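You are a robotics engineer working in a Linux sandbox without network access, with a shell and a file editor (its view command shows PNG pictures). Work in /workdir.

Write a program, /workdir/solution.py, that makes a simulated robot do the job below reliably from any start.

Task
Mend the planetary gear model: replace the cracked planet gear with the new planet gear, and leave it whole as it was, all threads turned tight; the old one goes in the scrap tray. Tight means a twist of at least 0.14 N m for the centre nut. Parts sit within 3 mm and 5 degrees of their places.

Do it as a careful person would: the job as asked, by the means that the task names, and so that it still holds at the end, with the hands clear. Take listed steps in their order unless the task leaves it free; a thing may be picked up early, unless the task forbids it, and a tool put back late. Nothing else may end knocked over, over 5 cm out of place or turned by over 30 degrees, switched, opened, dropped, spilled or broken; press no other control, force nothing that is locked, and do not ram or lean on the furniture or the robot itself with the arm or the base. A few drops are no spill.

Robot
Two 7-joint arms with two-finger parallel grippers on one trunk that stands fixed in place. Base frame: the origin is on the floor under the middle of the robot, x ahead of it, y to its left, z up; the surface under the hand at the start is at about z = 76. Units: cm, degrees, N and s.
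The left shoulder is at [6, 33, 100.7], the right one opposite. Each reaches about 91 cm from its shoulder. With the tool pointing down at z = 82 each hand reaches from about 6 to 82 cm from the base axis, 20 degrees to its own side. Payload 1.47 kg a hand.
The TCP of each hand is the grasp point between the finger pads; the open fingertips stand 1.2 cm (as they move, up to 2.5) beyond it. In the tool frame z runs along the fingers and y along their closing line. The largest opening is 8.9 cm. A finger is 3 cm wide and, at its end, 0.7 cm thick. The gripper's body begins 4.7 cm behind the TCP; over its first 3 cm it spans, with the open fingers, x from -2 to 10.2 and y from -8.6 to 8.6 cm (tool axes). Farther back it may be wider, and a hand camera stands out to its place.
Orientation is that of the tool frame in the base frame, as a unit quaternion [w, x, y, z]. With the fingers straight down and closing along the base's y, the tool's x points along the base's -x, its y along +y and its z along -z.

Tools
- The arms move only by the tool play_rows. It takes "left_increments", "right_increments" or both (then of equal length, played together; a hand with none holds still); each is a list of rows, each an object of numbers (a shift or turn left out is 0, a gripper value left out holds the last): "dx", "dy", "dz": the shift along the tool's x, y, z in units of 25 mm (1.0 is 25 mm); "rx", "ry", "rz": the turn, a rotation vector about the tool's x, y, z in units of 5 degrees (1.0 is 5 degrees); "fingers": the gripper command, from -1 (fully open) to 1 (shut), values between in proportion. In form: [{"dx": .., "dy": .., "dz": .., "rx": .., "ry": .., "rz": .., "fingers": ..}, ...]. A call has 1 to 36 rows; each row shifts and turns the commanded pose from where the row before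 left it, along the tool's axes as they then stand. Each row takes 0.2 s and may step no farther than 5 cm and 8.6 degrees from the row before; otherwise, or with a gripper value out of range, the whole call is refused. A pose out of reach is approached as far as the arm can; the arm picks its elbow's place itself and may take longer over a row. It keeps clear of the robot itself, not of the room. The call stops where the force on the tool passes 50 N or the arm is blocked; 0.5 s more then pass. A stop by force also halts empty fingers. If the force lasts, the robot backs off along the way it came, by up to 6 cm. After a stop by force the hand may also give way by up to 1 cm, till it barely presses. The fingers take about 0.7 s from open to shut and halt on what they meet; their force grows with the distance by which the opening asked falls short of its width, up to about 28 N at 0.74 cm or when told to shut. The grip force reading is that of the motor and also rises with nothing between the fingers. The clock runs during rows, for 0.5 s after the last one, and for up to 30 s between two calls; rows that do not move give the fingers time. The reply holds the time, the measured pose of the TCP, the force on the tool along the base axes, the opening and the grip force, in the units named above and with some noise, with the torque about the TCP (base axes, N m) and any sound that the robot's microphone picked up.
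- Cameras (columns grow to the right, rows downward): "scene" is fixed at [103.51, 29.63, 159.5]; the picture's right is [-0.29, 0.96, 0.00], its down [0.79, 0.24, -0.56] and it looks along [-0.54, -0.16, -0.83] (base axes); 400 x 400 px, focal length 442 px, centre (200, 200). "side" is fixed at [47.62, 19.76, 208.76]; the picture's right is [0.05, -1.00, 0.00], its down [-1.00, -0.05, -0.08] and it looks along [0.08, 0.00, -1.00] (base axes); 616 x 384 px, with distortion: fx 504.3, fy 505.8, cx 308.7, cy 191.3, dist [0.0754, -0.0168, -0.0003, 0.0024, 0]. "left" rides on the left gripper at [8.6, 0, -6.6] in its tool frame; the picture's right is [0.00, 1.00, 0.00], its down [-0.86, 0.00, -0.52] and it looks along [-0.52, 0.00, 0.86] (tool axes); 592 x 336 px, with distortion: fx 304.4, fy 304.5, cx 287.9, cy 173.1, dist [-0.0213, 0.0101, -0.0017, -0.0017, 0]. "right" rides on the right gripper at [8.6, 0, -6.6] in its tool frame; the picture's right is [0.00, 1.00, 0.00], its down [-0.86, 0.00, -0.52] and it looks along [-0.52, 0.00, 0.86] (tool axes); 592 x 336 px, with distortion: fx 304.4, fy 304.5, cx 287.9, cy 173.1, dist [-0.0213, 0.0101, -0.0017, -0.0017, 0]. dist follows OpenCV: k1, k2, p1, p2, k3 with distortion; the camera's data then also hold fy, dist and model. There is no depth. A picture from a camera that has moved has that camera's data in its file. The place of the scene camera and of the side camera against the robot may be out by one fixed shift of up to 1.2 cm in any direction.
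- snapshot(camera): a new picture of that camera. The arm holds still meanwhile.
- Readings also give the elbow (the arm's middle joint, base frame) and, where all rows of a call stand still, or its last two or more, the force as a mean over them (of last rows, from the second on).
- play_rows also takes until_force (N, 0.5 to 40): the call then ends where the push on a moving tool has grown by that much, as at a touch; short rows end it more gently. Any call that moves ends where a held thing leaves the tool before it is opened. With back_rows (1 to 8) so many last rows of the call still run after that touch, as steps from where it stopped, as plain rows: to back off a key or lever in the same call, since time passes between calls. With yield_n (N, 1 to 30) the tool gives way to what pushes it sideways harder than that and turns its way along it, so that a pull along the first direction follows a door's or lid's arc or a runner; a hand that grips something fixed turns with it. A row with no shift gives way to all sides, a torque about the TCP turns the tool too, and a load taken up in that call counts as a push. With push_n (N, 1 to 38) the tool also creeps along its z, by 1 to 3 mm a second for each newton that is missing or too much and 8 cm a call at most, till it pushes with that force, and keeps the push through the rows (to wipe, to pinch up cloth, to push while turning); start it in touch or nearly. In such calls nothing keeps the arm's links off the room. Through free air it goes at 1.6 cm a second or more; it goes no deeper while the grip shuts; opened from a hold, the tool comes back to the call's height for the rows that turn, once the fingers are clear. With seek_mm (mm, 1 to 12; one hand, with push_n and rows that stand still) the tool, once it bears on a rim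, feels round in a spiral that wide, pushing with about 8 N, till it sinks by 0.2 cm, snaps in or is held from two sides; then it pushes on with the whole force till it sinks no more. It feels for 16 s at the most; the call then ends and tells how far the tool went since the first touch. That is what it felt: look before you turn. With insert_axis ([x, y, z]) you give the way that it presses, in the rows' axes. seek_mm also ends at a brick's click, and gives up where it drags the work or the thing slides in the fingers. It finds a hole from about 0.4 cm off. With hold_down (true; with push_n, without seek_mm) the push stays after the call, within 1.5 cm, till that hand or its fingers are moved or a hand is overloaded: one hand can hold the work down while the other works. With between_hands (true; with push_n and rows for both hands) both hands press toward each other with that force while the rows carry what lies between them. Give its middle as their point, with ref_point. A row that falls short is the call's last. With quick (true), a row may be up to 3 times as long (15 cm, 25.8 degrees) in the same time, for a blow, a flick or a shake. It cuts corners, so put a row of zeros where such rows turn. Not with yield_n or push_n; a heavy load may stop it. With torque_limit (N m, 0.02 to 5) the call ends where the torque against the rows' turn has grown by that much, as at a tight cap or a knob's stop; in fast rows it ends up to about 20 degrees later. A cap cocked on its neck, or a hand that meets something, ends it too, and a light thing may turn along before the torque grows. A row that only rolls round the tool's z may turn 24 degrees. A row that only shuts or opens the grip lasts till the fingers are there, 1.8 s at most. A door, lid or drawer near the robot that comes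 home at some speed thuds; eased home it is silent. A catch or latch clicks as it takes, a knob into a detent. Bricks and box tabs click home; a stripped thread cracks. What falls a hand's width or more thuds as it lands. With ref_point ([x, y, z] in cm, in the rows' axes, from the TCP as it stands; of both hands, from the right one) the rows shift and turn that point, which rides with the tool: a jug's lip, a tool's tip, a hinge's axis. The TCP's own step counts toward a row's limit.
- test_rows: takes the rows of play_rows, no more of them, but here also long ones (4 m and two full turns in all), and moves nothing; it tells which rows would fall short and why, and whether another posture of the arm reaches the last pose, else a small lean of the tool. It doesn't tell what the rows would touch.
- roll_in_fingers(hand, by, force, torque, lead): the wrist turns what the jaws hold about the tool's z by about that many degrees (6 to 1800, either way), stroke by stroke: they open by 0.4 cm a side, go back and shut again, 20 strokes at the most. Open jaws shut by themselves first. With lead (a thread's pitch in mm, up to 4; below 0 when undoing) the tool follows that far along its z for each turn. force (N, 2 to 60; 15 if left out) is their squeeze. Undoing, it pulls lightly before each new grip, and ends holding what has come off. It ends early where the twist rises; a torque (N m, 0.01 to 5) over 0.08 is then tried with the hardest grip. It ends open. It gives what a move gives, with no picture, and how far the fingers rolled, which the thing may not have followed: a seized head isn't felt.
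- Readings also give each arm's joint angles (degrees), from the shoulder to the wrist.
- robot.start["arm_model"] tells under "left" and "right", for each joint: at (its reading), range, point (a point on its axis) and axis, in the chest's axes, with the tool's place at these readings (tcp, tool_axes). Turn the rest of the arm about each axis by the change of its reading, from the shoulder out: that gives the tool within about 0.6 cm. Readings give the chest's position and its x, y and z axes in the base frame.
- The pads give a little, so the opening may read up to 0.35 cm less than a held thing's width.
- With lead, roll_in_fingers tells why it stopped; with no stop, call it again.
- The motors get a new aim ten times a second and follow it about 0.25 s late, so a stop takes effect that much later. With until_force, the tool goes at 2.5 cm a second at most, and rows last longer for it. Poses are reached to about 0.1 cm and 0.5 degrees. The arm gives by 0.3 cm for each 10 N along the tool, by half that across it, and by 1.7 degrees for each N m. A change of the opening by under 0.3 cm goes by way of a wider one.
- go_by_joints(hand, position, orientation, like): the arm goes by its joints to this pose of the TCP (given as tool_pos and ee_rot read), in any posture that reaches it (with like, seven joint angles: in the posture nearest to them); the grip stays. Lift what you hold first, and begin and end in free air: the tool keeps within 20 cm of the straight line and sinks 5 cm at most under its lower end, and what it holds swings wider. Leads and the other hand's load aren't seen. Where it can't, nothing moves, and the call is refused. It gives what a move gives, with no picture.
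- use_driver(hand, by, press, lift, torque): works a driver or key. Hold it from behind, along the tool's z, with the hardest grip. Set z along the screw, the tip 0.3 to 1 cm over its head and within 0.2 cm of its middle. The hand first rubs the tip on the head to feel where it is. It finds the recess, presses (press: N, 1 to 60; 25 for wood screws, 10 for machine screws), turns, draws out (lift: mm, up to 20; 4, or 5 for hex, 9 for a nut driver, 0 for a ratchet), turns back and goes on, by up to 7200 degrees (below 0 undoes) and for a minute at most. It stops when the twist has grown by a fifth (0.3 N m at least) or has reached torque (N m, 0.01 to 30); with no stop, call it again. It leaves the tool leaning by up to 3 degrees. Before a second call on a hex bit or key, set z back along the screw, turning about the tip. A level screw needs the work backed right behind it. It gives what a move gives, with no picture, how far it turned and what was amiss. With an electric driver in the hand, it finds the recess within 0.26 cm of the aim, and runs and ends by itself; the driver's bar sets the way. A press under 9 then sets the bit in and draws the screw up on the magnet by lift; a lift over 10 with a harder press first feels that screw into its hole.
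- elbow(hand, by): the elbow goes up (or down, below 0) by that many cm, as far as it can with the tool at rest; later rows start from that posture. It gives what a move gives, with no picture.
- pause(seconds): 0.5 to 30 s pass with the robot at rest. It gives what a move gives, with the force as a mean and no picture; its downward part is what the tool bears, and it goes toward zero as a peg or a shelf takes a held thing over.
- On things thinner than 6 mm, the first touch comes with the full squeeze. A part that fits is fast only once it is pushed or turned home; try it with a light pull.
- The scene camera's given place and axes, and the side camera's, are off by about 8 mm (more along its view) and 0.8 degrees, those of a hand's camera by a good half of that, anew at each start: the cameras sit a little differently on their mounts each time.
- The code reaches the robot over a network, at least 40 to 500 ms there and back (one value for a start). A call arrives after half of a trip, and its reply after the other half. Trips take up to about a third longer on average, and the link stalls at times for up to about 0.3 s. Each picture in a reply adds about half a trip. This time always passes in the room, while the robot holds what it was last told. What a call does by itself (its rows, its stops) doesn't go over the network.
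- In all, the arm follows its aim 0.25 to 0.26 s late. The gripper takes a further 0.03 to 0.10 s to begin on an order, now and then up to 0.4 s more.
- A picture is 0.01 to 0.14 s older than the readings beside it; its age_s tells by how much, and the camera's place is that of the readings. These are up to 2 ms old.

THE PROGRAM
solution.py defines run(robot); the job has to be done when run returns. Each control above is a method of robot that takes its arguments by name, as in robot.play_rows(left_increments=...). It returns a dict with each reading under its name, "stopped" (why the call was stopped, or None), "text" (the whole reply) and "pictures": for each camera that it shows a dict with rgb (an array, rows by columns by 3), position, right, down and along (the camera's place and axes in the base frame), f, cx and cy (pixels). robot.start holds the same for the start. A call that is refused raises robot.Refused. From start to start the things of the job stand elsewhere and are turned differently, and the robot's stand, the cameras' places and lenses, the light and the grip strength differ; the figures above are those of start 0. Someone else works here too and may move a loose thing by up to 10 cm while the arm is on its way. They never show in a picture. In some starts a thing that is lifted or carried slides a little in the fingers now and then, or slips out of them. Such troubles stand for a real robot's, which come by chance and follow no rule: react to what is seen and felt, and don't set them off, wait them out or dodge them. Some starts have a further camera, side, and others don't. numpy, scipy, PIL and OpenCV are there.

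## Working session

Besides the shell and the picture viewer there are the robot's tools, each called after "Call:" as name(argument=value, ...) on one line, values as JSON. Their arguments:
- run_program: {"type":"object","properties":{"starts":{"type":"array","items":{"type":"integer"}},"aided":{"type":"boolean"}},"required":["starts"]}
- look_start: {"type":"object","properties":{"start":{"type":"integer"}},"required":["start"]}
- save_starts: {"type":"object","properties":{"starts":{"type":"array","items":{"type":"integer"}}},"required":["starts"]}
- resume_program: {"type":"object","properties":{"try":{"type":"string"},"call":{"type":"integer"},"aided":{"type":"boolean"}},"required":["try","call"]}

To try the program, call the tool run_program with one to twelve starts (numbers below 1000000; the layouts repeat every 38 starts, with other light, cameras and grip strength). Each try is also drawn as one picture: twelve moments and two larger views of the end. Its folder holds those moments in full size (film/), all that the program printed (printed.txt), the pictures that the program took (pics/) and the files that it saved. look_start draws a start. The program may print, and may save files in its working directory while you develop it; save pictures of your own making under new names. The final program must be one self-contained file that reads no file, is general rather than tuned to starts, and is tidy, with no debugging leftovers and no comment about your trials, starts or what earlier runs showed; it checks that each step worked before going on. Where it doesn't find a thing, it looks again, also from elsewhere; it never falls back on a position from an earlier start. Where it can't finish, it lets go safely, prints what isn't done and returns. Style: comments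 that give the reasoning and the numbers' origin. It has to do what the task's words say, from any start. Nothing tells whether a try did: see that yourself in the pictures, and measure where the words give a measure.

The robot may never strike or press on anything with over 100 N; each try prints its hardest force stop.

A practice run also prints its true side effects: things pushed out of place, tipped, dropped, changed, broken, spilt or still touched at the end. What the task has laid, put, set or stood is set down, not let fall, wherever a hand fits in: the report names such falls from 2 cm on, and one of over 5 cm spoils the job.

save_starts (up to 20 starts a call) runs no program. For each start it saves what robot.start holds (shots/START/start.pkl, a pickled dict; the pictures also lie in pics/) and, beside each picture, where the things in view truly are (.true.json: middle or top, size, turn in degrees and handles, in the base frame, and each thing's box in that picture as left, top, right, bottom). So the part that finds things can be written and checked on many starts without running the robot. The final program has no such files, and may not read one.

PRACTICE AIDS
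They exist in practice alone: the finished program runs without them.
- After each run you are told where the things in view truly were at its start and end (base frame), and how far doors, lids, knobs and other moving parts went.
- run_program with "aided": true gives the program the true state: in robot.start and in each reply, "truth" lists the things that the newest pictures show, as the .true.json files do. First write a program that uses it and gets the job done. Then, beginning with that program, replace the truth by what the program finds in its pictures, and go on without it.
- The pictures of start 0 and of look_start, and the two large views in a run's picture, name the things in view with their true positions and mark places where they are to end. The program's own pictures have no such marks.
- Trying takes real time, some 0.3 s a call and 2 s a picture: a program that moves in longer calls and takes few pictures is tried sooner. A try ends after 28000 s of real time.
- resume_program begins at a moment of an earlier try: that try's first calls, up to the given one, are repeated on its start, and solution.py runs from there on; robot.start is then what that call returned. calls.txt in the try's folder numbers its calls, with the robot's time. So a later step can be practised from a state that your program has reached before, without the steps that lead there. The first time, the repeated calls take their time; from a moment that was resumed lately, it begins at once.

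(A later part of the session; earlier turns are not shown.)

```bash
cd /workdir && cat dev/head.py dev/v1_core.py dev/v2_parts.py
```

```text
"""Replace the cracked planet gear of the planetary gear model.

The left hand does the job and its camera does all the looking. Every thing is
found by matching a solid model of it with the edges in a picture. Lengths are
in cm and angles in degrees. The sizes of the parts were measured on the model.
"""
from dataclasses import dataclass

import cv2
import numpy as np
from scipy.spatial.transform import Rotation

NOMINAL_TABLE = 76.0  # as the task gives it; the survey measures it
# ---------------------------------------------------------------------------
# Small geometry helpers
# ---------------------------------------------------------------------------

def rot_z(deg):
    c, s = np.cos(np.radians(deg)), np.sin(np.radians(deg))
    return np.array([[c, -s, 0.0], [s, c, 0.0], [0.0, 0.0, 1.0]])


def rot_vec(deg):
    return Rotation.from_rotvec(deg, degrees=True).as_matrix()


def unit(deg):
    return rot_z(deg)[:, 0]


def wrap(angle, period=360.0):
    return (angle + period / 2) % period - period / 2


def bearing(v):
    return float(np.degrees(np.arctan2(v[1], v[0])))


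def at_height(p, z):
    return np.array([p[0], p[1], z], float)


def flat_distance(a, b):
    return float(np.hypot(a[0] - b[0], a[1] - b[1]))


# ---------------------------------------------------------------------------
# Solid models: every part is a few upright prisms
# ---------------------------------------------------------------------------

def circle(radius, x=0.0, y=0.0, corners=48):
    a = np.linspace(0, 2 * np.pi, corners, endpoint=False)
    return np.c_[x + radius * np.cos(a), y + radius * np.sin(a)]


def box(x0, x1, y0, y1):
    return np.array([[x0, y0], [x1, y0], [x1, y1], [x0, y1]], float)


def turned(outline, deg):
    return outline @ rot_z(deg)[:2, :2].T


def star(count, profile):
    """Outline of `count` teeth, one on +x; profile: (radius, half width), root first."""
    half = np.array(profile, float)
    tooth = np.vstack([half * [1, -1], half[::-1]])
    return np.vstack([turned(tooth, 360 * k / count) for k in range(count)])


class Shape:
    """A union of prisms (outline, bottom, top) less holes of the same form.

    Marks (outline, height) are changes of colour on a level face.
    Keeps a voxel grid, to tell what the part hides, and sample points along
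    its outlines, which are matched with the edges in a picture.
    """
    VOXEL = 0.05

    def __init__(self, prisms, holes=(), marks=(), spacing=0.12):
        corners = np.vstack([outline for outline, _, _ in prisms])
        self.low = np.append(corners.min(0), min(p[1] for p in prisms)) - 0.2
        self.high = np.append(corners.max(0), max(p[2] for p in prisms)) + 0.2
        self.radius = float(np.linalg.norm(corners, axis=1).max())
        self.height = float(max(p[2] for p in prisms))
        self.grid = np.zeros(np.ceil((self.high - self.low) / self.VOXEL).astype(int), bool)
        for group, filled in ((prisms, True), (holes, False)):
            for outline, z0, z1 in group:
                mask = np.zeros(self.grid.shape[:2], np.uint8)
                cells = ((outline - self.low[:2]) / self.VOXEL - 0.5)[:, ::-1]
                cv2.fillPoly(mask, [np.round(cells * 16).astype(np.int32)], 1, shift=4)
                if filled:
                    mask = cv2.erode(mask, np.ones((3, 3), np.uint8))
                k0, k1 = np.round((np.array([z0, z1]) - self.low[2]) / self.VOXEL).astype(int)
                self.grid[mask > 0, max(k0, 0):k1] = filled
        top_cell = self.grid.shape[2] - self.grid[:, :, ::-1].argmax(2)
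        self.tops = np.where(self.grid.any(2), self.low[2] + top_cell * self.VOXEL, -np.inf)
        self.walls = [self._wall(*p, spacing, 1) for p in prisms]
        self.walls += [self._wall(*p, spacing, -1) for p in holes]
        self.marks = [self._wall(outline, z, z, spacing, 1) for outline, z in marks]

    @staticmethod
    def _wall(outline, z0, z1, spacing, side):
        closed = np.vstack([outline, outline[:1]])
        length = np.r_[0, np.cumsum(np.linalg.norm(np.diff(closed, axis=0), axis=1))]
        count = max(24, int(length[-1] / spacing))
        s = (np.arange(count) + 0.5) * length[-1] / count
        xy = np.c_[np.interp(s, length, closed[:, 0]), np.interp(s, length, closed[:, 1])]
        along = np.diff(closed, axis=0)[np.searchsorted(length, s) - 1]
        along = np.c_[along / np.linalg.norm(along, axis=1)[:, None], np.zeros(count)]
        return xy, along, side * np.cross(along, [0, 0, 1]), z0, z1

    def _cells(self, points):
        cells = np.floor((points - self.low) / self.VOXEL).astype(int)
        return tuple(np.moveaxis(np.clip(cells, 0, np.array(self.grid.shape) - 1), -1, 0))

    def contains(self, points):
        return self.grid[self._cells(points)]

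    def top_over(self, points):
        """Height of the part's top over or under each point; minus infinity beside it."""
        return self.tops[self._cells(points)[:2]]

    def hides(self, points, eye):
        """Whether the part lies between each point and the eye (part frame)."""
        rays = eye - points
        rays /= np.linalg.norm(rays, axis=1)[:, None]
        safe = np.where(np.abs(rays) < 1e-6, 1e-6, rays)
        ends = np.stack([(self.low - points) / safe, (self.high - points) / safe])
        enter = np.maximum(ends.min(0).max(1), 0.1)
        leave = np.minimum(ends.max(0).min(1), np.linalg.norm(eye - points, axis=1))
        hidden = np.zeros(len(points), bool)
        crossing = leave > enter
        if crossing.any():
            steps = int(np.clip((leave - enter).max() / 0.1, 2, 60))
            t = np.linspace(enter[crossing], leave[crossing], steps).T[..., None]
            hidden[crossing] = self.contains(
                points[crossing, None] + t * rays[crossing, None]).any(1)
        return hidden

    def edges(self, eye):
        """Points, tangents and kinds of the edges that may show from `eye` (part frame).

        Kind 0 is a silhouette, kind 1 a crease between two faces in view.
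        """
        points, tangents, kinds = [], [], []
        for xy, along, outward, z0, z1 in self.walls:
            facing = ((eye[:2] - xy) * outward[:, :2]).sum(1) > 0
            for z, up in ((z0, -1), (z1, 1)):
                rim = np.c_[xy, np.full(len(xy), z)]
                face_seen = (eye[2] - z) * up > 0
                # A rim is no edge where another prism carries the face on, or has cut it off.
                keep = ((facing | face_seen)
                        & ~self.contains(rim + 0.07 * outward - [0, 0, 0.07 * up])
                        & self.contains(rim - 0.12 * outward - [0, 0, 0.07 * up]))
                joined = self.contains(rim + 0.1 * outward + [0, 0, 0.07 * up])
                points.append(rim[keep])
                tangents.append(along[keep])
                kinds.append(((facing & face_seen) | joined)[keep])
            heights = np.arange(z0 + 0.12, z1 - 0.1, 0.15)
            for i in np.flatnonzero(facing != np.roll(facing, 1)):
                if along[i] @ along[i - 1] > 0.9:
                    line = np.c_[np.tile((xy[i] + xy[i - 1]) / 2, (len(heights), 1)), heights]
                    line = line[~self.contains(line + 0.1 * outward[i])
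                                & self.contains(line - 0.12 * outward[i])]
                    points.append(line)
                    tangents.append(np.tile([0, 0, 1.0], (len(line), 1)))
                    kinds.append(np.zeros(len(line), bool))
        for xy, along, _, z, _ in self.marks:
            points.append(np.c_[xy, np.full(len(xy), z)])
            tangents.append(along)
            kinds.append(np.zeros(len(xy), bool))
        return np.vstack(points), np.vstack(tangents), np.concatenate(kinds)


class Body:
    """A shape at a pose; without a shape, just a frame."""

    def __init__(self, shape, p, R):
        self.shape, self.p = shape, np.array(p, float)
        self.R = rot_z(R) if np.isscalar(R) else R

    @property
    def yaw(self):
        return bearing(self.R[:, 0])

    @property
    def tilt(self):
        return float(np.degrees(np.arccos(np.clip(self.R[2, 2], -1, 1))))

    def to_base(self, points):
        return np.asarray(points) @ self.R.T + self.p

    def to_local(self, points):
        return (np.asarray(points) - self.p) @ self.R

    def seen_from(self, frame):
        return Body(self.shape, frame.to_local(self.p), frame.R.T @ self.R)

    def carried_by(self, frame):
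        return Body(self.shape, frame.to_base(self.p), frame.R @ self.R)

    def moved(self, change):
        """Shifted by change[:3] and turned about its origin by the rotation vector change[3:]."""
        return Body(self.shape, self.p + change[:3], rot_vec(change[3:]) @ self.R)

    def hides(self, points, eye):
        return self.shape.hides(self.to_local(points), self.to_local(eye))


# ---------------------------------------------------------------------------
# Pictures and edge fitting
# ---------------------------------------------------------------------------

class View:
    """A picture with its camera; `mount` corrects the given camera pose (cm, degrees)."""

    def __init__(self, picture, mount):
        self.rgb = np.ascontiguousarray(picture["rgb"][..., :3], np.float32)
        self.smooth = cv2.GaussianBlur(self.rgb, (0, 0), 0.7)
        self.size = np.array(self.rgb.shape[1::-1])
        self.focal = np.array([picture["f"], picture.get("fy", picture["f"])], float)
        self.centre = np.array([picture["cx"], picture["cy"]], float)
        self.dist = np.array(picture.get("dist", np.zeros(5)), float)
        axes = np.array([picture["right"], picture["down"], picture["along"]], float).T
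        self.camera = Body(None, picture["position"], Rotation.from_matrix(axes).as_matrix())
        self.tool, self.in_hand = None, []
        self.set_mount(mount)

    def set_mount(self, mount):
        self.p, self.R = self.camera.to_base(mount[:3]), self.camera.R @ rot_vec(mount[3:])

    def project(self, points):
        local = (np.asarray(points) - self.p) @ self.R
        depth = np.maximum(local[..., 2], 1e-3)
        x, y = np.clip(local[..., 0] / depth, -2, 2), np.clip(local[..., 1] / depth, -2, 2)
        k1, k2, p1, p2, k3 = self.dist
        r2 = x * x + y * y
        gain = 1 + r2 * (k1 + r2 * (k2 + r2 * k3))
        return np.stack([x * gain + 2 * p1 * x * y + p2 * (r2 + 2 * x * x),
                         y * gain + p1 * (r2 + 2 * y * y) + 2 * p2 * x * y],
                        -1) * self.focal + self.centre

    def on_plane(self, pixels, z):
        """Where the pixels' rays meet the level plane at height z."""
        pixels = np.asarray(pixels, float)
        matrix = np.array([[self.focal[0], 0, self.centre[0]],
                           [0, self.focal[1], self.centre[1]], [0, 0, 1]])
        xy = cv2.undistortPoints(pixels.reshape(-1, 1, 2), matrix, self.dist).reshape(-1, 2)
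        rays = np.c_[xy, np.ones(len(xy))] @ self.R.T
        reach = (z - self.p[2]) / np.minimum(rays[:, 2], -1e-3)
        return (self.p + rays * reach[:, None]).reshape(*pixels.shape[:-1], 3)

    def in_frame(self, pixels, margin=3):
        return ((pixels > margin) & (pixels < self.size - 1 - margin)).all(-1)

    def sample(self, image, pixels):
        """Bilinear values of `image` at an array (a, b, 2) of pixels."""
        pixels = pixels.astype(np.float32)
        return cv2.remap(image, pixels[..., 0], pixels[..., 1], cv2.INTER_LINEAR,
                         borderMode=cv2.BORDER_REPLICATE)

    def likeness(self, hue):
        """For each pixel, 0 to 1: whether it has this hue, or with None, whether it is pale."""
        total = self.smooth.sum(2)
        # The brightest third is grey table, which gives the colour of the light.
        white = np.median(self.smooth[total >= np.percentile(total, 67)], axis=0)
        r, g, b = np.moveaxis(self.smooth / white, 2, 0)
        chroma = (r - (g + b) / 2 + 0.866j * (g - b)) / (r + g + b + 0.15)
        if hue is None:
            return (np.clip((0.3 - np.abs(chroma)) / 0.1, 0, 1) * (r + g + b > 0.8)).astype(np.float32)
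        near = np.abs(wrap(np.degrees(np.angle(chroma)) - hue)) < 30
        return (np.clip((np.abs(chroma) - 0.07) / 0.1, 0, 1) * near).astype(np.float32)

    def from_above(self, image, centre, radius, cell):
        """The image laid on the level plane through `centre`: grid points, values, what is seen."""
        steps = np.arange(-round(radius / cell), round(radius / cell) + 1) * cell
        grid = np.stack(np.meshgrid(steps, steps, [0.0], indexing="ij"), -1)[:, :, 0] + centre
        pixels = self.project(grid)
        return grid, self.sample(image, pixels), self.in_frame(pixels)

    def visible_edges(self, body, others):
        """The body's edge points (its own frame) in view, their normals in the picture, kinds."""
        local, tangents, kinds = body.shape.edges(body.to_local(self.p))
        points = body.to_base(local)
        pixels = self.project(points)
        step = self.project(points + 0.05 * tangents @ body.R.T) - pixels
        keep = self.in_frame(pixels) & (np.linalg.norm(step, axis=1) > 0.1)
        for other in [body, *others, *self.in_hand]:
            keep[keep] = ~other.hides(points[keep], self.p)
        normals = np.c_[step[keep, 1], -step[keep, 0]]
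        return local[keep], normals / np.linalg.norm(normals, axis=1)[:, None], kinds[keep]

    def nearest_edges(self, pixels, normals, reach):
        """Offset (px) and contrast of the best edge within `reach` along each normal."""
        offsets = np.arange(-reach - 1.5, reach + 1.6, 0.5)
        line = pixels[:, None] + offsets[:, None] * normals[:, None]
        side = 0.7 * np.c_[-normals[:, 1], normals[:, 0]][:, None]
        colours = sum(self.sample(self.smooth, line + k * side) for k in (-1, 0, 1)) / 3
        slope = np.linalg.norm(colours[:, 4:] - colours[:, :-4], axis=2) / 2
        before, here, after = slope[:, :-2], slope[:, 1:-1], slope[:, 2:]
        offsets = offsets[3:-3]
        peaks = (here >= before) & (here > after)
        score = peaks * np.sqrt(here) * np.exp(-0.5 * (offsets / reach) ** 2)
        best = np.arange(len(pixels)), score.argmax(1)
        curve = np.minimum((before - 2 * here + after)[best], -1e-6)
        shift = np.clip(0.25 * (before - after)[best] / curve, -0.25, 0.25)
        return offsets[best[1]] + shift, here[best] * peaks[best]


def fit_edges(views, scene, start, sigma, reaches=(4, 2.5, 2, 1.5)):
    """Fit parameters so that the bodies' edges lie on the pictures' edges.

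    scene(x, view) gives the bodies to fit and those that only hide things.
    `sigma` says how far each parameter may be from `start`. Returns the
    parameters and, for each fitted body, the share of its silhouette found.
    """
    start, sigma = np.array(start, float), np.array(sigma, float)
    x = start.copy()
    for reach in reaches:
        matches = []
        for view in views:
            fitted, hiding = scene(x, view)
            matches.append([])
            for body in fitted:
                others = [b for b in fitted if b is not body] + hiding
                local, normals, creases = view.visible_edges(body, others)
                if len(local) == 0:
                    matches[-1].append((local, normals, np.zeros(0), np.zeros(0), creases))
                    continue
                pixels = view.project(body.to_base(local))
                offset, contrast = view.nearest_edges(pixels, normals, reach)
                # Creases are rounded and catch highlights, so they count for less.
                weight = np.clip((contrast - 2) / 12, 0, 1) * np.where(creases, 0.3, 1)
                matches[-1].append((local, normals, (pixels * normals).sum(1) + offset,
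                                    weight, creases))

        def misses(x):
            return [[(view.project(body.to_base(m[0])) * m[1]).sum(1) - m[2]
                     for body, m in zip(scene(x, view)[0], found)]
                    for view, found in zip(views, matches)]

        def flat(nested):
            return np.concatenate([item for group in nested for item in group])

        weights = flat([[m[3] for m in found] for found in matches])
        miss = flat(misses(x))
        jacobian = np.array([(flat(misses(x + 1e-3 * e)) - miss) / 1e-3
                             for e in np.eye(len(x))]).T
        step = np.zeros(len(x))
        for _ in range(6):
            # Neighbouring samples err together, hence the 0.25; Cauchy weights drop outliers.
            w = 0.25 * weights / (1 + ((miss + jacobian @ step) / (0.3 * reach)) ** 2)
            step = -np.linalg.solve((jacobian.T * w) @ jacobian + np.diag(sigma ** -2),
                                    (jacobian.T * w) @ miss + (x - start) / sigma ** 2)
        x = x + step
    final = misses(x)
    shares = []
    for k in range(len(final[0])):
        hits = np.concatenate([((np.abs(f[k]) < 1.0) & (m[k][3] > 0.1))[~m[k][4]]
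                               for f, m in zip(final, matches)])
        shares.append(hits.sum() / max(len(hits), 15))
    return x, shares


# ---------------------------------------------------------------------------
# The things of the job. A shape's origin is on its axis, at its underside;
# the parts that never leave the board have theirs on the table.
# ---------------------------------------------------------------------------

PIN_RADIUS = 3.375  # module 0.25 cm, (12 sun teeth + 15 planet teeth) / 2
PINS = [PIN_RADIUS * unit(120 * k)[:2] for k in range(3)]
BOARD_TOP, PLANET_SEAT, RING_TOP, PIN_TOP, HEXAGON_TOP, POST_TOP = 2.1, 2.9, 3.85, 6.5, 7.75, 10.1
RING_RADIUS = 6.4
TRAY_FLOOR = 0.4

BOARD = Shape([(box(-10, 10, -9.6, 8.0), 0, BOARD_TOP)], spacing=0.4)
POST = Shape([(circle(0.39), HEXAGON_TOP, POST_TOP - 0.05)])
CARRIER = Shape([(circle(4.5, corners=96), 2.6, 2.72)]
                + [(circle(0.37, *xy), 2.72, PIN_TOP - 0.08) for xy in PINS])
SUN = Shape([(star(12, [(1.18, 0.2), (1.5, 0.16), (1.72, 0.06)]), PLANET_SEAT, 3.8),
             (circle(0.9), 3.8, 6.55), (circle(0.82, corners=6), 6.55, HEXAGON_TOP)])
GEAR = Shape([(star(15, [(1.56, 0.21), (1.85, 0.17), (2.1, 0.06)]), 0.05, 0.9),
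              (circle(1.57), 0.9, 1.0), (circle(0.95), 1.0, 2.3)],
             [(circle(0.41), 0, 2.3)], spacing=0.08)
FINGER = Shape([(box(-1.6, 1.6, -0.05, 0.85), -0.1, 2.0), (box(-1.6, 1.6, -0.05, 1.6), 2.0, 5.0),
                (box(-1.9, 1.9, 0.3, 4.5), 4.2, 8.0)], spacing=1)


@dataclass(eq=False)
class Thing:
    name: str
    shape: Shape
    hue: object  # degrees on the colour wheel; None for a pale thing
    period: float  # the turn after which it looks the same
    face: float  # height of its most telling outline


@dataclass(eq=False)
class Part(Thing):
    seat: float  # height of its underside in the model
    entries: tuple  # heights at which it has to slip over or between something
    width: float  # between the pads
    tip: float = 0.2  # the fingertips stay this far over its underside
    grip_period: float = 15.0  # the hand's yaw is the part's plus a multiple of this
    grip_yaw: float = 0.0  # ... plus this
    off_centre: float = 0.0  # shift of the grip along the closing line


def lobes():
    a = np.linspace(0, 2 * np.pi, 96, endpoint=False)
    return (1.355 + 0.095 * np.cos(6 * a))[:, None] * np.c_[np.cos(a), np.sin(a)]


RING = Thing("gear model", Shape(
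    [(circle(RING_RADIUS, corners=120), BOARD_TOP, RING_TOP)]
    + [(circle(0.78, *(6.9 * unit(45 + 90 * k)[:2])), BOARD_TOP, 2.5) for k in range(4)],
    [(star(42, [(5.03, 0.31), (5.55, 0.12)]), 0, RING_TOP)]), 230, 180, RING_TOP)
TRAY = Thing("scrap tray", Shape(
    [(box(-6, 6, -5, 5), 0, 3.0)], [(box(-5.7, 5.7, -4.7, 4.7), TRAY_FLOOR, 3.0)], spacing=0.25),
    5, 180, 3.0)
NUT = Part("centre nut", Shape(
    [(lobes(), 0, 1.4)], [(circle(0.42), 0, 1.4)], [(circle(0.66), 1.4)], spacing=0.08),
    230, 60, 1.4, seat=8.9, entries=(POST_TOP,), width=2.6, grip_period=60)
COLLAR = Part("crank collar", Shape(
    [(circle(1.1), 0, 1.0)], [(circle(0.47), 0, 1.0)], spacing=0.08),
    145, 15, 1.0, seat=7.78, entries=(POST_TOP,), width=2.2)
# The crank is held by its hub, with the arm running out between the fingers.
CRANK = Part("sun crank", Shape(
    [(circle(1.23), 0, 1.2), (box(0.9, 5.0, -0.7, 0.7), 0, 0.8), (circle(0.8, 5.0), 0, 3.4)],
    [(circle(0.9, corners=6), 0, 1.2)], spacing=0.1),
    5, 360, 0.9, seat=6.57, entries=(POST_TOP, HEXAGON_TOP), width=2.46, grip_period=180)
# One pad bears on the end of a spider arm and the other between the two other arms.
SPIDER = Part("spider", Shape(
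    [(circle(1.5), 0, 1.0)] + [(circle(0.95, *xy), 0, 1.0) for xy in PINS]
    + [(turned(box(1.2, 2.8, -0.65, 0.65), 120 * k), 0, 1.0) for k in range(3)],
    [(circle(0.95), 0, 1.0)] + [(circle(0.48, *xy), 0, 1.0) for xy in PINS], spacing=0.1),
    None, 120, 1.0, seat=5.2, entries=(HEXAGON_TOP, PIN_TOP + 0.05), width=5.94,
    grip_period=60, grip_yaw=30, off_centre=1.34)
OLD_GEAR, NEW_GEAR = (
    Part(name, GEAR, hue, 24, 0.9, seat=PLANET_SEAT, entries=(PIN_TOP, RING_TOP + 0.05),
         width=1.88, tip=1.25)
    for name, hue in (("cracked planet gear", None), ("new planet gear", 15)))


def fingertip(width):
    """How far the fingertips stand beyond the TCP; they swing out as the hand closes."""
    return float(np.interp(width, [3, 4, 5, 7, 8.9], [2.5, 2.41, 2.3, 1.88, 1.25]))


def finger_bodies(p, R, width):
    return [Body(FINGER, p + R @ [0, side * width / 2, fingertip(width)],
                 R @ np.diag([-side, side, -1.0])) for side in (1, -1)]


class Model:
    """The board with what is mounted on it.

    The state is x, y of the post, the table's height, the board's yaw, and against
    the board the angles of the carrier (its pin 0 bears the cracked gear), the
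    planets, the sun with its crank, and the nut. The ring has 42 = 3 x 14 teeth and
    the sun 12 = 3 x 4, so the teeth of all three planets stand parallel.
    """
    CARRIER, PLANETS, SUN, NUT = 4, 5, 6, 7
    # What one degree of the carrier does to the rest: 1 - 42/15 and 1 + 42/12.
    TRAIN = np.array([0, 0, 0, 0, 1, -1.8, 4.5, 0])

    def __init__(self):
        self.state = np.array([0, 0, NOMINAL_TABLE, 0, 0, 0, 0, 0], float)
        self.mounted = []

    @property
    def axis(self):
        return self.state[:3].copy()

    @property
    def table(self):
        return self.state[2]

    def planet(self, pin, state):
        return Body(GEAR, state[:3] + PIN_RADIUS * unit(state[3] + state[self.CARRIER] + 120 * pin)
                    + [0, 0, PLANET_SEAT], state[3] + state[self.PLANETS])

    def seat(self, part, state=None):
        state = self.state if state is None else state
        if part.shape is GEAR:
            return self.planet(0, state)
        angle = {SPIDER: self.CARRIER, CRANK: self.SUN}.get(part, self.NUT)
        return Body(part.shape, state[:3] + [0, 0, part.seat], state[3] + state[angle])

    def frame(self, state):
        return [Body(RING.shape, state[:3], state[3]), Body(BOARD, state[:3], state[3])]

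    def bodies(self, state=None, without=None):
        """Ring, board, two planets, sun, carrier, post, and then the mounted parts."""
        state = self.state if state is None else state
        return (self.frame(state) + [self.planet(1, state), self.planet(2, state),
                                     Body(SUN, state[:3], state[3] + state[self.SUN]),
                                     Body(CARRIER, state[:3], state[3] + state[self.CARRIER]),
                                     Body(POST, state[:3], 0)]
                + [self.seat(part, state) for part in self.mounted if part is not without])
```

```bash
cd /workdir && cat dev/v3_find.py dev/a1_arm.py dev/a2_scene.py
```

```text
# ---------------------------------------------------------------------------
# Finding things in a picture
# ---------------------------------------------------------------------------

def edge_score(view, bodies, hiding=()):
    """Mean strength, 0 to 1, of the picture's edges right under the bodies' outlines."""
    strengths = []
    for body in bodies:
        local, normals, creases = view.visible_edges(body, hiding)
        if (~creases).any():
            offset, contrast = view.nearest_edges(
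                view.project(body.to_base(local[~creases])), normals[~creases], 2)
            strengths.extend(contrast / (contrast + 8) * np.exp(-0.5 * offset ** 2))
    return sum(strengths) / max(len(strengths), 15)


def colour_share(view, body, hue, hiding=()):
    """The share of the body's visible top that has this hue."""
    steps = np.linspace(-body.shape.radius, body.shape.radius, 31)
    local = np.stack(np.meshgrid(steps, steps, [0.0]), -1).reshape(-1, 3)
    local[:, 2] = body.shape.top_over(local)
    points = body.to_base(local[np.isfinite(local[:, 2])])
    points = points[view.in_frame(view.project(points))]
    for other in [*hiding, *view.in_hand]:
        points = points[~other.hides(points, view.p)]
    if len(points) < 10:
        return 0.0
    return float(view.sample(view.likeness(hue), view.project(points)[None]).mean())


def fit_body(view, guess, sigma, hiding=(), reaches=(5, 3, 2, 1.5)):
    """The body near `guess` that fits the picture, and the share of its outline that is there."""
    change, shares = fit_edges([view], lambda x, _: ([guess.moved(x)], list(hiding)),
                               np.zeros(6), sigma, reaches)
    return guess.moved(change), shares[0]


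def likely_poses(view, thing, centre, radius, count=4):
    """Upright poses on the level through `centre` at which outline and colour match best."""
    cell = max(0.1, radius / 200, thing.shape.radius / 30)
    half = int((thing.shape.radius + 0.8) / cell)
    level = centre + [0, 0, thing.face]
    grid, top, seen = view.from_above(view.smooth, level, radius + half * cell, cell)
    colour = view.from_above(view.likeness(thing.hue), level, radius + half * cell, cell)[1]
    slope = cv2.Sobel(top, cv2.CV_32F, 0, 1) + 1j * cv2.Sobel(top, cv2.CV_32F, 1, 0)
    # Squared, an edge's direction no longer depends on which of its sides is the brighter.
    field = (slope ** 2).sum(2) / ((np.abs(slope) ** 2).sum(2) + 40.0 ** 2) * seen
    image = cv2.GaussianBlur(np.dstack([field.real, field.imag, colour * seen]).astype(np.float32), (0, 0), 1)

    rim, tangents, _ = thing.shape.edges(np.array([0, 0, 1e3]))
    on_face = np.abs(rim[:, 2] - thing.face) < 0.45
    rim, tangents = rim[on_face], tangents[on_face]
    patch = grid[:2 * half + 1, :2 * half + 1] - grid[half, half]
    turns = int(np.ceil(np.radians(thing.period) * thing.shape.radius / (2 * cell)))
    yaws = np.linspace(0, thing.period, turns, endpoint=False)
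    scores = []
    for yaw in yaws:
        outline = np.zeros(patch.shape[:2], complex)
        cells = np.round(turned(rim[:, :2], yaw) / cell).astype(int) + half
        np.add.at(outline, tuple(cells.T), -(turned(tangents[:, :2], yaw) @ [1, 1j]) ** 2 / len(rim))
        inside = np.isfinite(thing.shape.top_over(patch @ rot_z(yaw)))
        fill = inside / inside.sum() - 0.5 * ~inside / (~inside).sum()
        template = np.dstack([outline.real, outline.imag, 0.6 * fill]).astype(np.float32)
        scores.append(cv2.matchTemplate(image, template, cv2.TM_CCORR))
    best, best_yaw = np.max(scores, 0), yaws[np.argmax(scores, 0)]
    grid = grid[half:-half, half:-half]
    poses = []
    for _ in range(count):
        peak = np.unravel_index(best.argmax(), best.shape)
        poses.append(Body(thing.shape, at_height(grid[peak], centre[2]), float(best_yaw[peak])))
        best[np.linalg.norm(grid - grid[peak], axis=2) < thing.shape.radius] = -np.inf
    return poses


def free_table(view, centre, radius, seeds):
    """Grid points on the table and the room around each that the picture shows to be bare."""
    cell = 0.25
    grid, top, seen = view.from_above(view.smooth, centre, radius, cell)
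    pale = view.from_above(view.likeness(None), centre, radius, cell)[1] > 0.9
    # Shadows are soft. The rims of things and of the table change by over 4 % in 0.25 cm.
    light = cv2.GaussianBlur(np.log(top + 10), (0, 0), 0.8)
    slope = np.hypot(cv2.Sobel(light, cv2.CV_32F, 1, 0), cv2.Sobel(light, cv2.CV_32F, 0, 1)).max(2) / 8
    plain = (slope < 0.04) & pale & seen
    plain[[0, -1]] = plain[:, [0, -1]] = False
    labels = cv2.connectedComponents(cv2.erode(plain.astype(np.uint8), None), connectivity=4)[1]
    cells = np.clip(np.round((seeds - grid[0, 0])[:, :2] / cell).astype(int), 0, len(grid) - 1)
    table = np.isin(labels, labels[tuple(cells.T)]) & (labels > 0)
    return grid, cell * (cv2.distanceTransform(table.astype(np.uint8), cv2.DIST_L2, 5) + 2 * table)


# ---------------------------------------------------------------------------
# One arm
# ---------------------------------------------------------------------------

class Mishap(Exception):
    """A move went otherwise than planned; its step is begun again."""


class Unfinished(Exception):
    """A step cannot be done."""


def tool_axes(yaw, lean=(0, 0)):
    """Fingers down, turned by yaw (0: camera towards the robot), tipped by a level rotation."""
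    return rot_vec([lean[0], lean[1], 0]) @ rot_z(yaw) @ np.diag([-1.0, 1.0, -1.0])


def yaw_and_lean(R):
    axis = np.cross([0, 0, -1], R[:, 2])
    size = np.linalg.norm(axis)
    lean = axis[:2] * np.degrees(np.arctan2(size, -R[2, 2])) / max(size, 1e-9)
    return bearing(-(rot_vec([-lean[0], -lean[1], 0]) @ R)[:, 0]), lean


def lean_towards(direction, angle):
    """The lean that swings the fingertips out along this bearing."""
    return angle * unit(direction - 90)[:2]


class Arm:
    """Moves one hand. Its aim is a position, a lean and a yaw that counts whole turns."""
    # From the arm model: shoulder to wrist when stretched, and the wrist's place in the tool frame.
    STRETCH, WRIST_ASIDE, WRIST_BEHIND = 64.9, 7.6, 24.7
    # The last joint goes to 175 degrees either way; the rest is margin.
    ROLL = 160

    def __init__(self, robot, hand):
        self.robot, self.hand, self.reply = robot, hand, robot.start
        self.side = 1 if hand == "left" else -1
        self.shoulder = np.add(robot.start["chest position"],
                               robot.start["arm_model"][hand]["point"][0])
        self.yaw = 0.0
        self.resync()

    def reading(self, name):
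        return np.array(self.reply[f"{self.hand}_{name}"], float)

    @property
    def p(self):
        return self.reading("tool_pos")

    @property
    def R(self):
        return Rotation.from_quat(np.roll(self.reading("ee_rot"), -1)).as_matrix()

    @property
    def width(self):
        return float(self.reading("grip_width"))

    def azimuth(self, p):
        return bearing(np.subtract(p, self.shoulder))

    def middle_yaw(self, p):
        """The yaw at p with the last joint at zero: the camera is then on the far side."""
        return self.azimuth(p) + 180 * self.side

    def lean_to_reach(self, p):
        """The least outward lean that brings p into reach with 1 cm to spare, up to 40 degrees."""
        for angle in range(0, 40, 2):
            c, s = unit(angle)[:2]
            rise = p[2] + self.WRIST_BEHIND * c - self.WRIST_ASIDE * s - self.shoulder[2]
            reach = np.sqrt(self.STRETCH ** 2 - rise ** 2) + self.WRIST_ASIDE * c + self.WRIST_BEHIND * s
            if reach - 1 >= flat_distance(p, self.shoulder):
                return angle
        return 40

    def resync(self):
        yaw, self.lean = yaw_and_lean(self.R)
        self.aim, self.yaw = self.p, self.yaw + wrap(yaw - self.yaw)

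    def play(self, rows, **options):
        """Play the rows; False if they ended early."""
        for first in range(0, len(rows), 36):
            self.reply = self.robot.play_rows(
                **{f"{self.hand}_increments": rows[first:first + 36]}, **options)
            if self.reply["stopped"] or any("out of reach" in key for key in self.reply):
                dev_stop(self)  # dev
                return False
        return True

    def rows_to(self, p, yaw, lean, step, turn):
        angle = abs(yaw - self.yaw) + np.linalg.norm(lean - self.lean)
        count = int(np.ceil(max(np.linalg.norm(p - self.aim) / step, angle / turn, 1)))
        rows, before = [], tool_axes(self.yaw, self.lean)
        for share in np.arange(1, count + 1) / count:
            after = tool_axes(self.yaw + share * (yaw - self.yaw),
                              self.lean + share * (lean - self.lean))
            shift = before.T @ (p - self.aim) / count / 2.5
            spin = Rotation.from_matrix(before.T @ after).as_rotvec(degrees=True) / 5
            rows.append(dict(zip(("dx", "dy", "dz", "rx", "ry", "rz"), map(float, [*shift, *spin]))))
            before = after
        return rows

    def move(self, p=None, yaw=None, lean=None, step=3.0, turn=8.0, rest=0, **options):
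        """Go straight to the pose and stand for `rest` rows; False if stopped on the way."""
        p = self.aim if p is None else np.array(p, float)
        yaw = self.yaw if yaw is None else float(yaw)
        lean = self.lean if lean is None else np.array(lean, float)
        roll = self.reading("joint angles")[6]
        if self.play(self.rows_to(p, yaw, lean, step, turn) + [{}] * rest, **options):
            self.aim, self.yaw, self.lean = p, yaw, lean
            return True
        start, way = self.aim, p - self.aim
        # The last joint tells how far a long turn got, which the orientation alone cannot.
        self.yaw += self.side * (self.reading("joint angles")[6] - roll)
        self.resync()
        if "row's line" in self.reply["text"] and way.any():
            # After a touch the robot's own aim stays on the line of the rows.
            self.aim = start + way * ((self.p - start) @ way) / (way @ way)
        return False

    def go(self, *pose, **options):
        if not self.move(*pose, **options):
            raise Mishap(f"the {self.hand} hand was stopped")

    def settle(self):
        """Trim the command until the hand is within 0.025 cm of its aim; it sticks up to 0.15 off."""
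        for _ in range(6):
            aim, miss = self.aim, self.aim - self.p
            if np.hypot(miss[0], miss[1]) < 0.025 and abs(miss[2]) < 0.08:
                break
            self.aim = aim - 0.7 * np.clip(miss, -0.2, 0.2)
            self.go(aim, rest=1)
        note("   settled", _, (self.p - self.aim).round(2))  # dev

    def open_to(self, width):
        self.play([{"fingers": float(np.clip(1 - 2 * width / 8.9, -1, 1))}])

    def twist(self, readings):
        """Mean torque on the hand about the vertical; one reading is noisy by 0.025 N m."""
        values = []
        for _ in range(readings):
            self.play([{}, {}])
            values.append(self.reading("moment")[2])
        return float(np.mean(values))

    def unwind(self, p):
        """Go by the joints to the plain posture, with the elbow over the line to the hand."""
        self.yaw = self.middle_yaw(p)
        self.reply = self.robot.go_by_joints(
            hand=self.hand, position=[float(v) for v in p],
            orientation=np.roll(Rotation.from_matrix(tool_axes(self.yaw)).as_quat(), 1).tolist(),
            like=[-self.side * self.azimuth(p), 0, 0, 100, 0, 90, 0])
        self.resync()


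# ---------------------------------------------------------------------------
# Looking: keeps track of where everything is
# ---------------------------------------------------------------------------

# TCP height over the table at which a held gear, 3.75 under it, clears the post by 1 cm.
CARRY = 15.0
# Points whose views from above cover the table within reach.
LOOKOUTS = [(62, 15), (62, 42), (62, -12), (44, 15), (78, 15), (44, 42), (44, -12), (76, 42), (72, -12)]
# A right fit finds over 0.7 of an outline in a near view, a wrong one under 0.5.
GOOD_SHARE = 0.58


class Scene:
    def __init__(self, robot, arm):
        self.robot, self.arm = robot, arm
        self.model = Model()
        self.loose = {}  # where each thing that is neither mounted nor held was last seen
        self.held = self.grasp = None  # the part in the fingers, and its pose in the tool frame
        self.mount = np.zeros(6)
        first = View(robot.start["pictures"][arm.hand], self.mount)
        self.tool_in_camera = Body(None, arm.p, arm.R).seen_from(first.camera)

    def look(self):
        picture = self.robot.snapshot(camera=self.arm.hand)["pictures"][self.arm.hand]
        view = View(picture, self.mount)
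        view.tool = self.tool_in_camera.carried_by(view.camera)
        view.in_hand = finger_bodies(view.tool.p, view.tool.R, self.arm.width)
        dev_view(self, view)  # dev
        return view

    def others(self, thing=None, view=None):
        """All known bodies but this thing's; with a view, the held part's too."""
        bodies = self.model.bodies(without=thing) if RING in self.loose else []
        bodies += [body for key, body in self.loose.items() if key not in (thing, RING)]
        if view and self.held not in (None, thing):
            bodies.append(self.grasp.carried_by(view.tool))
        return bodies

    def rise(self):
        arm, height = self.arm, self.model.table + CARRY
        if arm.aim[2] < height - 0.01:
            arm.go(at_height(arm.aim, height), None, self.needed_lean(at_height(arm.aim, height), arm.lean), step=2)

    def needed_lean(self, p, otherwise=(0, 0)):
        angle = self.arm.lean_to_reach(p)
        return lean_towards(self.arm.azimuth(p), angle) if angle else otherwise

    def hover(self, p, yaw=None):
        """Bring the hand over p at carrying height; where it has to lean, the camera goes outside."""
        arm = self.arm
        self.rise()
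        p = at_height(p, self.model.table + CARRY)
        middle, play = arm.middle_yaw(p), 0 if arm.lean_to_reach(p) > 6 else arm.ROLL
        yaw = np.clip(arm.yaw if yaw is None else yaw, middle - play, middle + play)
        arm.go(p, yaw, self.needed_lean(p), rest=2)

    def overview(self, xy):
        """A picture from 38 cm up; the lean of 25 degrees sets the camera nearly straight down."""
        arm = self.arm
        self.rise()
        outward = arm.azimuth(at_height(xy, 0))
        distance = min(flat_distance(xy, arm.shoulder) - 2, 74)
        arm.go(at_height(arm.shoulder + distance * unit(outward), self.model.table + 28),
               outward + 180, lean_towards(outward, 25), rest=2)
        return self.look()

    # -- the model ---------------------------------------------------------

    def survey(self):
        """Find the model, calibrate the camera on it and measure how its parts stand."""
        arm, model = self.arm, self.model
        centre = self.locate(RING).p
        middle, views, rings = arm.middle_yaw(centre), [], []
        arm.open_to(8.9)
        for yaw in middle + np.array([-135, -45, 45, 135]):
            self.hover(centre, yaw)
            views.append(self.look())
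            rings.append(self.recognise(views[-1], RING, centre, 3))
            if rings[-1] is None:
                raise Mishap("the model is no longer where it was seen")
        # The camera's error turns with the hand, so it drops out of the mean of four ways round.
        centre = at_height(np.mean([ring.p for ring in rings], 0), model.table)
        shift = np.mean([(centre - ring.p) @ view.camera.R for ring, view in zip(rings, views)], 0)
        self.mount = self.mount + np.r_[shift, 0, 0, 0]
        # Only views with a lean tell the table's height from the camera's.
        for side in (90, -90):
            outward = arm.azimuth(centre)
            arm.go(centre + [0, 0, CARRY] - 4 * unit(outward + side) - 2 * unit(outward),
                   middle, lean_towards(outward + side, 20), rest=3)
            views.append(self.look())
        self.hover(centre)
        for view in views:
            view.set_mount(self.mount)
        model.state[:4] = [*centre, rings[0].yaw]
        model.mounted = [OLD_GEAR, SPIDER, CRANK, COLLAR, NUT]
        self.calibrate(views, model.frame, (8, 5, 3, 2))
        for index, period, part in ((Model.CARRIER, 120, SPIDER), (Model.SUN, 360, CRANK), (Model.NUT, 60, NUT)):
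            self.scan(views[:2], index, np.arange(0, period, 2.0), lambda state: [model.seat(part, state)])
        self.scan(views[:2], Model.PLANETS, np.arange(0, 24, 2.0),
                  lambda state: [model.planet(pin, state) for pin in range(3)])
        shares = self.calibrate(views, model.bodies, (3, 2, 1.5))
        note("survey", self.mount.round(2), model.state.round(2), np.round(shares, 2))  # dev
        dev_overlay("survey", views[1], model.bodies())  # dev
        if min(shares[0], *shares[-4:]) < 0.4:
            raise Mishap("the model does not look as expected")
        self.find_cracked_gear(views[:4])

    def scan(self, views, index, angles, bodies):
        """Set one angle of the model's state to the value that suits the pictures best."""
        def score(angle):
            self.model.state[index] = angle
            return sum(edge_score(view, bodies(self.model.state)) for view in views)
        self.model.state[index] = max(angles, key=score)

    def calibrate(self, views, bodies, reaches):
        def scene(x, view):
            view.set_mount(x[:6])
            return bodies(x[6:]), []
        # The task gives the camera's error as about 0.5 cm and 0.5 degrees.
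        x, shares = fit_edges(views, scene, np.r_[self.mount, self.model.state],
                              [0.5] * 6 + [1, 1, 0.3, 3, 3, 3, 3, 3], reaches)
        self.mount, self.model.state = x[:6], x[6:]
        return shares

    def find_cracked_gear(self, views):
        """The cracked gear is the faded one; the sound ones are orange like the new one."""
        model = self.model
        above = [model.seat(part) for part in (SPIDER, CRANK, COLLAR, NUT)]
        orange = [np.mean([colour_share(view, model.planet(pin, model.state), NEW_GEAR.hue, above)
                           for view in views]) for pin in range(3)]
        note("orange", np.round(orange, 2))  # dev
        faded, second, _ = np.argsort(orange)
        if orange[faded] > 0.6 * orange[second]:
            raise Mishap("no planet gear stands out as the cracked one")
        model.state[Model.CARRIER] += 120 * faded

    def track_model(self, view):
        """Update the model from a near view; the board is loose and the gears turn freely."""
        model = self.model
        hiding = self.others(RING, view)[len(model.bodies()):]

        def refit():
            model.state, shares = fit_edges([view], lambda state, _: (model.bodies(state), hiding), model.state,
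                                            [0.3, 0.3, 0.001, 2, 2, 4, 4, 4])
            note("   model", model.state.round(2), np.round(shares, 2))  # dev
            return shares[0], max(shares[2:4])

        before = model.state.copy()
        ring, planets = refit()
        if ring < 0.5:
            dev_overlay("model", view, model.bodies())  # dev
            model.state = before
            found = self.locate(RING)
            model.state[[0, 1, 3]] = [*found.p[:2], found.yaw]
            raise Mishap("the model has been moved")
        if planets < 0.4:
            dev_overlay("train", view, model.bodies())  # dev
            states = [model.state + angle * Model.TRAIN for angle in np.arange(-20, 20.1, 0.5)]
            model.state = max(states, key=lambda state: edge_score(view, model.bodies(state)[2:], hiding))
            refit()
        self.loose[RING] = model.frame(model.state)[0]

    # -- single things -----------------------------------------------------

    def confirm(self, view, thing, guess, sigma):
        """The thing's body if it is near the guess, else None."""
        hiding = [] if thing is RING else self.others(thing, view)
        if colour_share(view, guess, thing.hue, hiding) < 0.3:
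            return None
        body, share = fit_body(view, guess, sigma, hiding)
        if thing is RING:
            # The ring fits nearly as well a tooth further on, so the board settles its yaw.
            yaw = max(np.arange(0, 360.0), key=lambda yaw: edge_score(view, self.model.frame([*body.p, yaw])))
            body, share = fit_body(view, Body(RING.shape, body.p, yaw), sigma)
        colour = colour_share(view, body, thing.hue, hiding)
        note("   confirm", thing.name, body.p.round(2), round(body.yaw, 1), "tilt", round(body.tilt, 1), "share", round(share, 2), "colour", round(colour, 2))  # dev
        dev_overlay(thing.name, view, [body], hiding)  # dev
        return body if share > GOOD_SHARE and colour > 0.5 else None

    def support(self, p):
        """Height of what a loose thing at p lies on: the tray's floor, the board or the table."""
        floors = [(self.model.frame(self.model.state)[1], BOARD_TOP), (self.loose.get(TRAY), TRAY_FLOOR)]
        for body, height in floors:
            if body and np.isfinite(body.shape.top_over(body.to_local(p))):
                return self.model.table + height
        return self.model.table

    def sightings(self, view, thing, centre, radius):
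        """Likely upright poses of the thing, best first."""
        poses = likely_poses(view, thing, at_height(centre, self.model.table), radius)
        if isinstance(thing, Part):
            for pose in poses:
                # Seen from one place, a thing on something higher lies nearer along the same ray.
                face = view.project(pose.p + [0, 0, thing.face])
                level = self.support(view.on_plane(face, self.model.table + BOARD_TOP))
                pose.p = view.on_plane(face, level + thing.face) - [0, 0, thing.face]
            poses = [pose for pose in poses if flat_distance(pose.p, self.model.axis) > RING_RADIUS]
        return [pose for pose in poses if colour_share(view, pose, thing.hue) > 0.4]

    def recognise(self, view, thing, centre, radius):
        height = 1.0 if thing is RING and not self.model.mounted else 0.01
        for guess in self.sightings(view, thing, centre, radius):
            body = self.confirm(view, thing, guess, [0.5, 0.5, height, 0.01, 0.01, 8])
            if body:
                return body
        return None

    def on_its_shaft(self, view, part):
        """The part's body if it is on its post or pin, at whatever height."""
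        seat = self.model.seat(part)
        hiding = self.others(part, view)
        guesses = [seat.moved(np.array([0, 0, lift, 0, 0, turn]))
                   for lift in np.arange(0, part.entries[0] - part.seat + 0.1, 0.1)
                   for turn in (range(0, 60, 10) if part is NUT else [0])]
        guess = max(guesses, key=lambda body: edge_score(view, [body], hiding))
        return self.confirm(view, part, guess, [0.02, 0.02, 0.3, 1.5, 1.5, 4])

    def inspect(self, thing, p):
        """Look for the thing from right over p, and note where it is."""
        model = self.model
        self.hover(p)
        view = self.look()
        body = None
        if isinstance(thing, Part) and flat_distance(p, model.axis) < RING_RADIUS:
            self.track_model(view)
            body = self.on_its_shaft(view, thing)
        seated = body and body.p[2] - model.seat(thing).p[2] < 0.15 and body.tilt < 5
        body = body or self.recognise(view, thing, p, 10)
        if thing in model.mounted:
            model.mounted.remove(thing)
        if thing is not RING:
            self.loose.pop(thing, None)
        if seated:
            model.mounted.append(thing)
        elif body:
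            self.loose[thing] = body
        return body

    def locate(self, thing):
        """Where the thing is now: looks where it was last seen, then all over the table."""
        last = self.model.seat(thing) if thing in self.model.mounted else self.loose.get(thing)
        body = last and self.inspect(thing, last.p)
        if body:
            return body
        lookouts = [last.p] + sorted(LOOKOUTS, key=lambda xy: flat_distance(xy, last.p)) if last else LOOKOUTS
        for xy in lookouts:
            view = self.overview(xy)
            for guess in self.sightings(view, thing, xy, 30):
                guess, share = fit_body(view, guess, [1, 1, 0.01, 0.01, 0.01, 8])
                note("   sighting", thing.name, guess.p.round(1), round(share, 2))  # dev
                if share > 0.4 and self.arm.lean_to_reach(guess.p) < 40:
                    body = self.inspect(thing, guess.p)
                    if body:
                        return body
        raise Unfinished(f"the {thing.name} is nowhere to be seen")

    def parking_spot(self, view, part, centre, radius, seeds):
        """A bare spot of table near the model with room for the part and the open fingers."""
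        grid, room = free_table(view, at_height(centre, self.model.table), radius, seeds)
        needed = max(part.shape.radius, part.off_centre + part.width / 2 + 2) + 1
        from_model = np.linalg.norm(grid - self.model.axis, axis=2)
        from_shoulder = np.linalg.norm((grid - self.arm.shoulder)[..., :2], axis=2)
        # Under 15 cm the gripper's body would meet the crank; over 66 the arm is nearly stretched.
        usable = (room > needed) & (from_model > 15) & (from_shoulder > 30) & (from_shoulder < 66)
        if not usable.any():
            return None
        cost = np.where(usable, from_model - 1.5 * np.minimum(room, needed + 2), np.inf)
        dev_room(view, room, needed, cost)  # dev
        return grid[np.unravel_index(cost.argmin(), cost.shape)]
```

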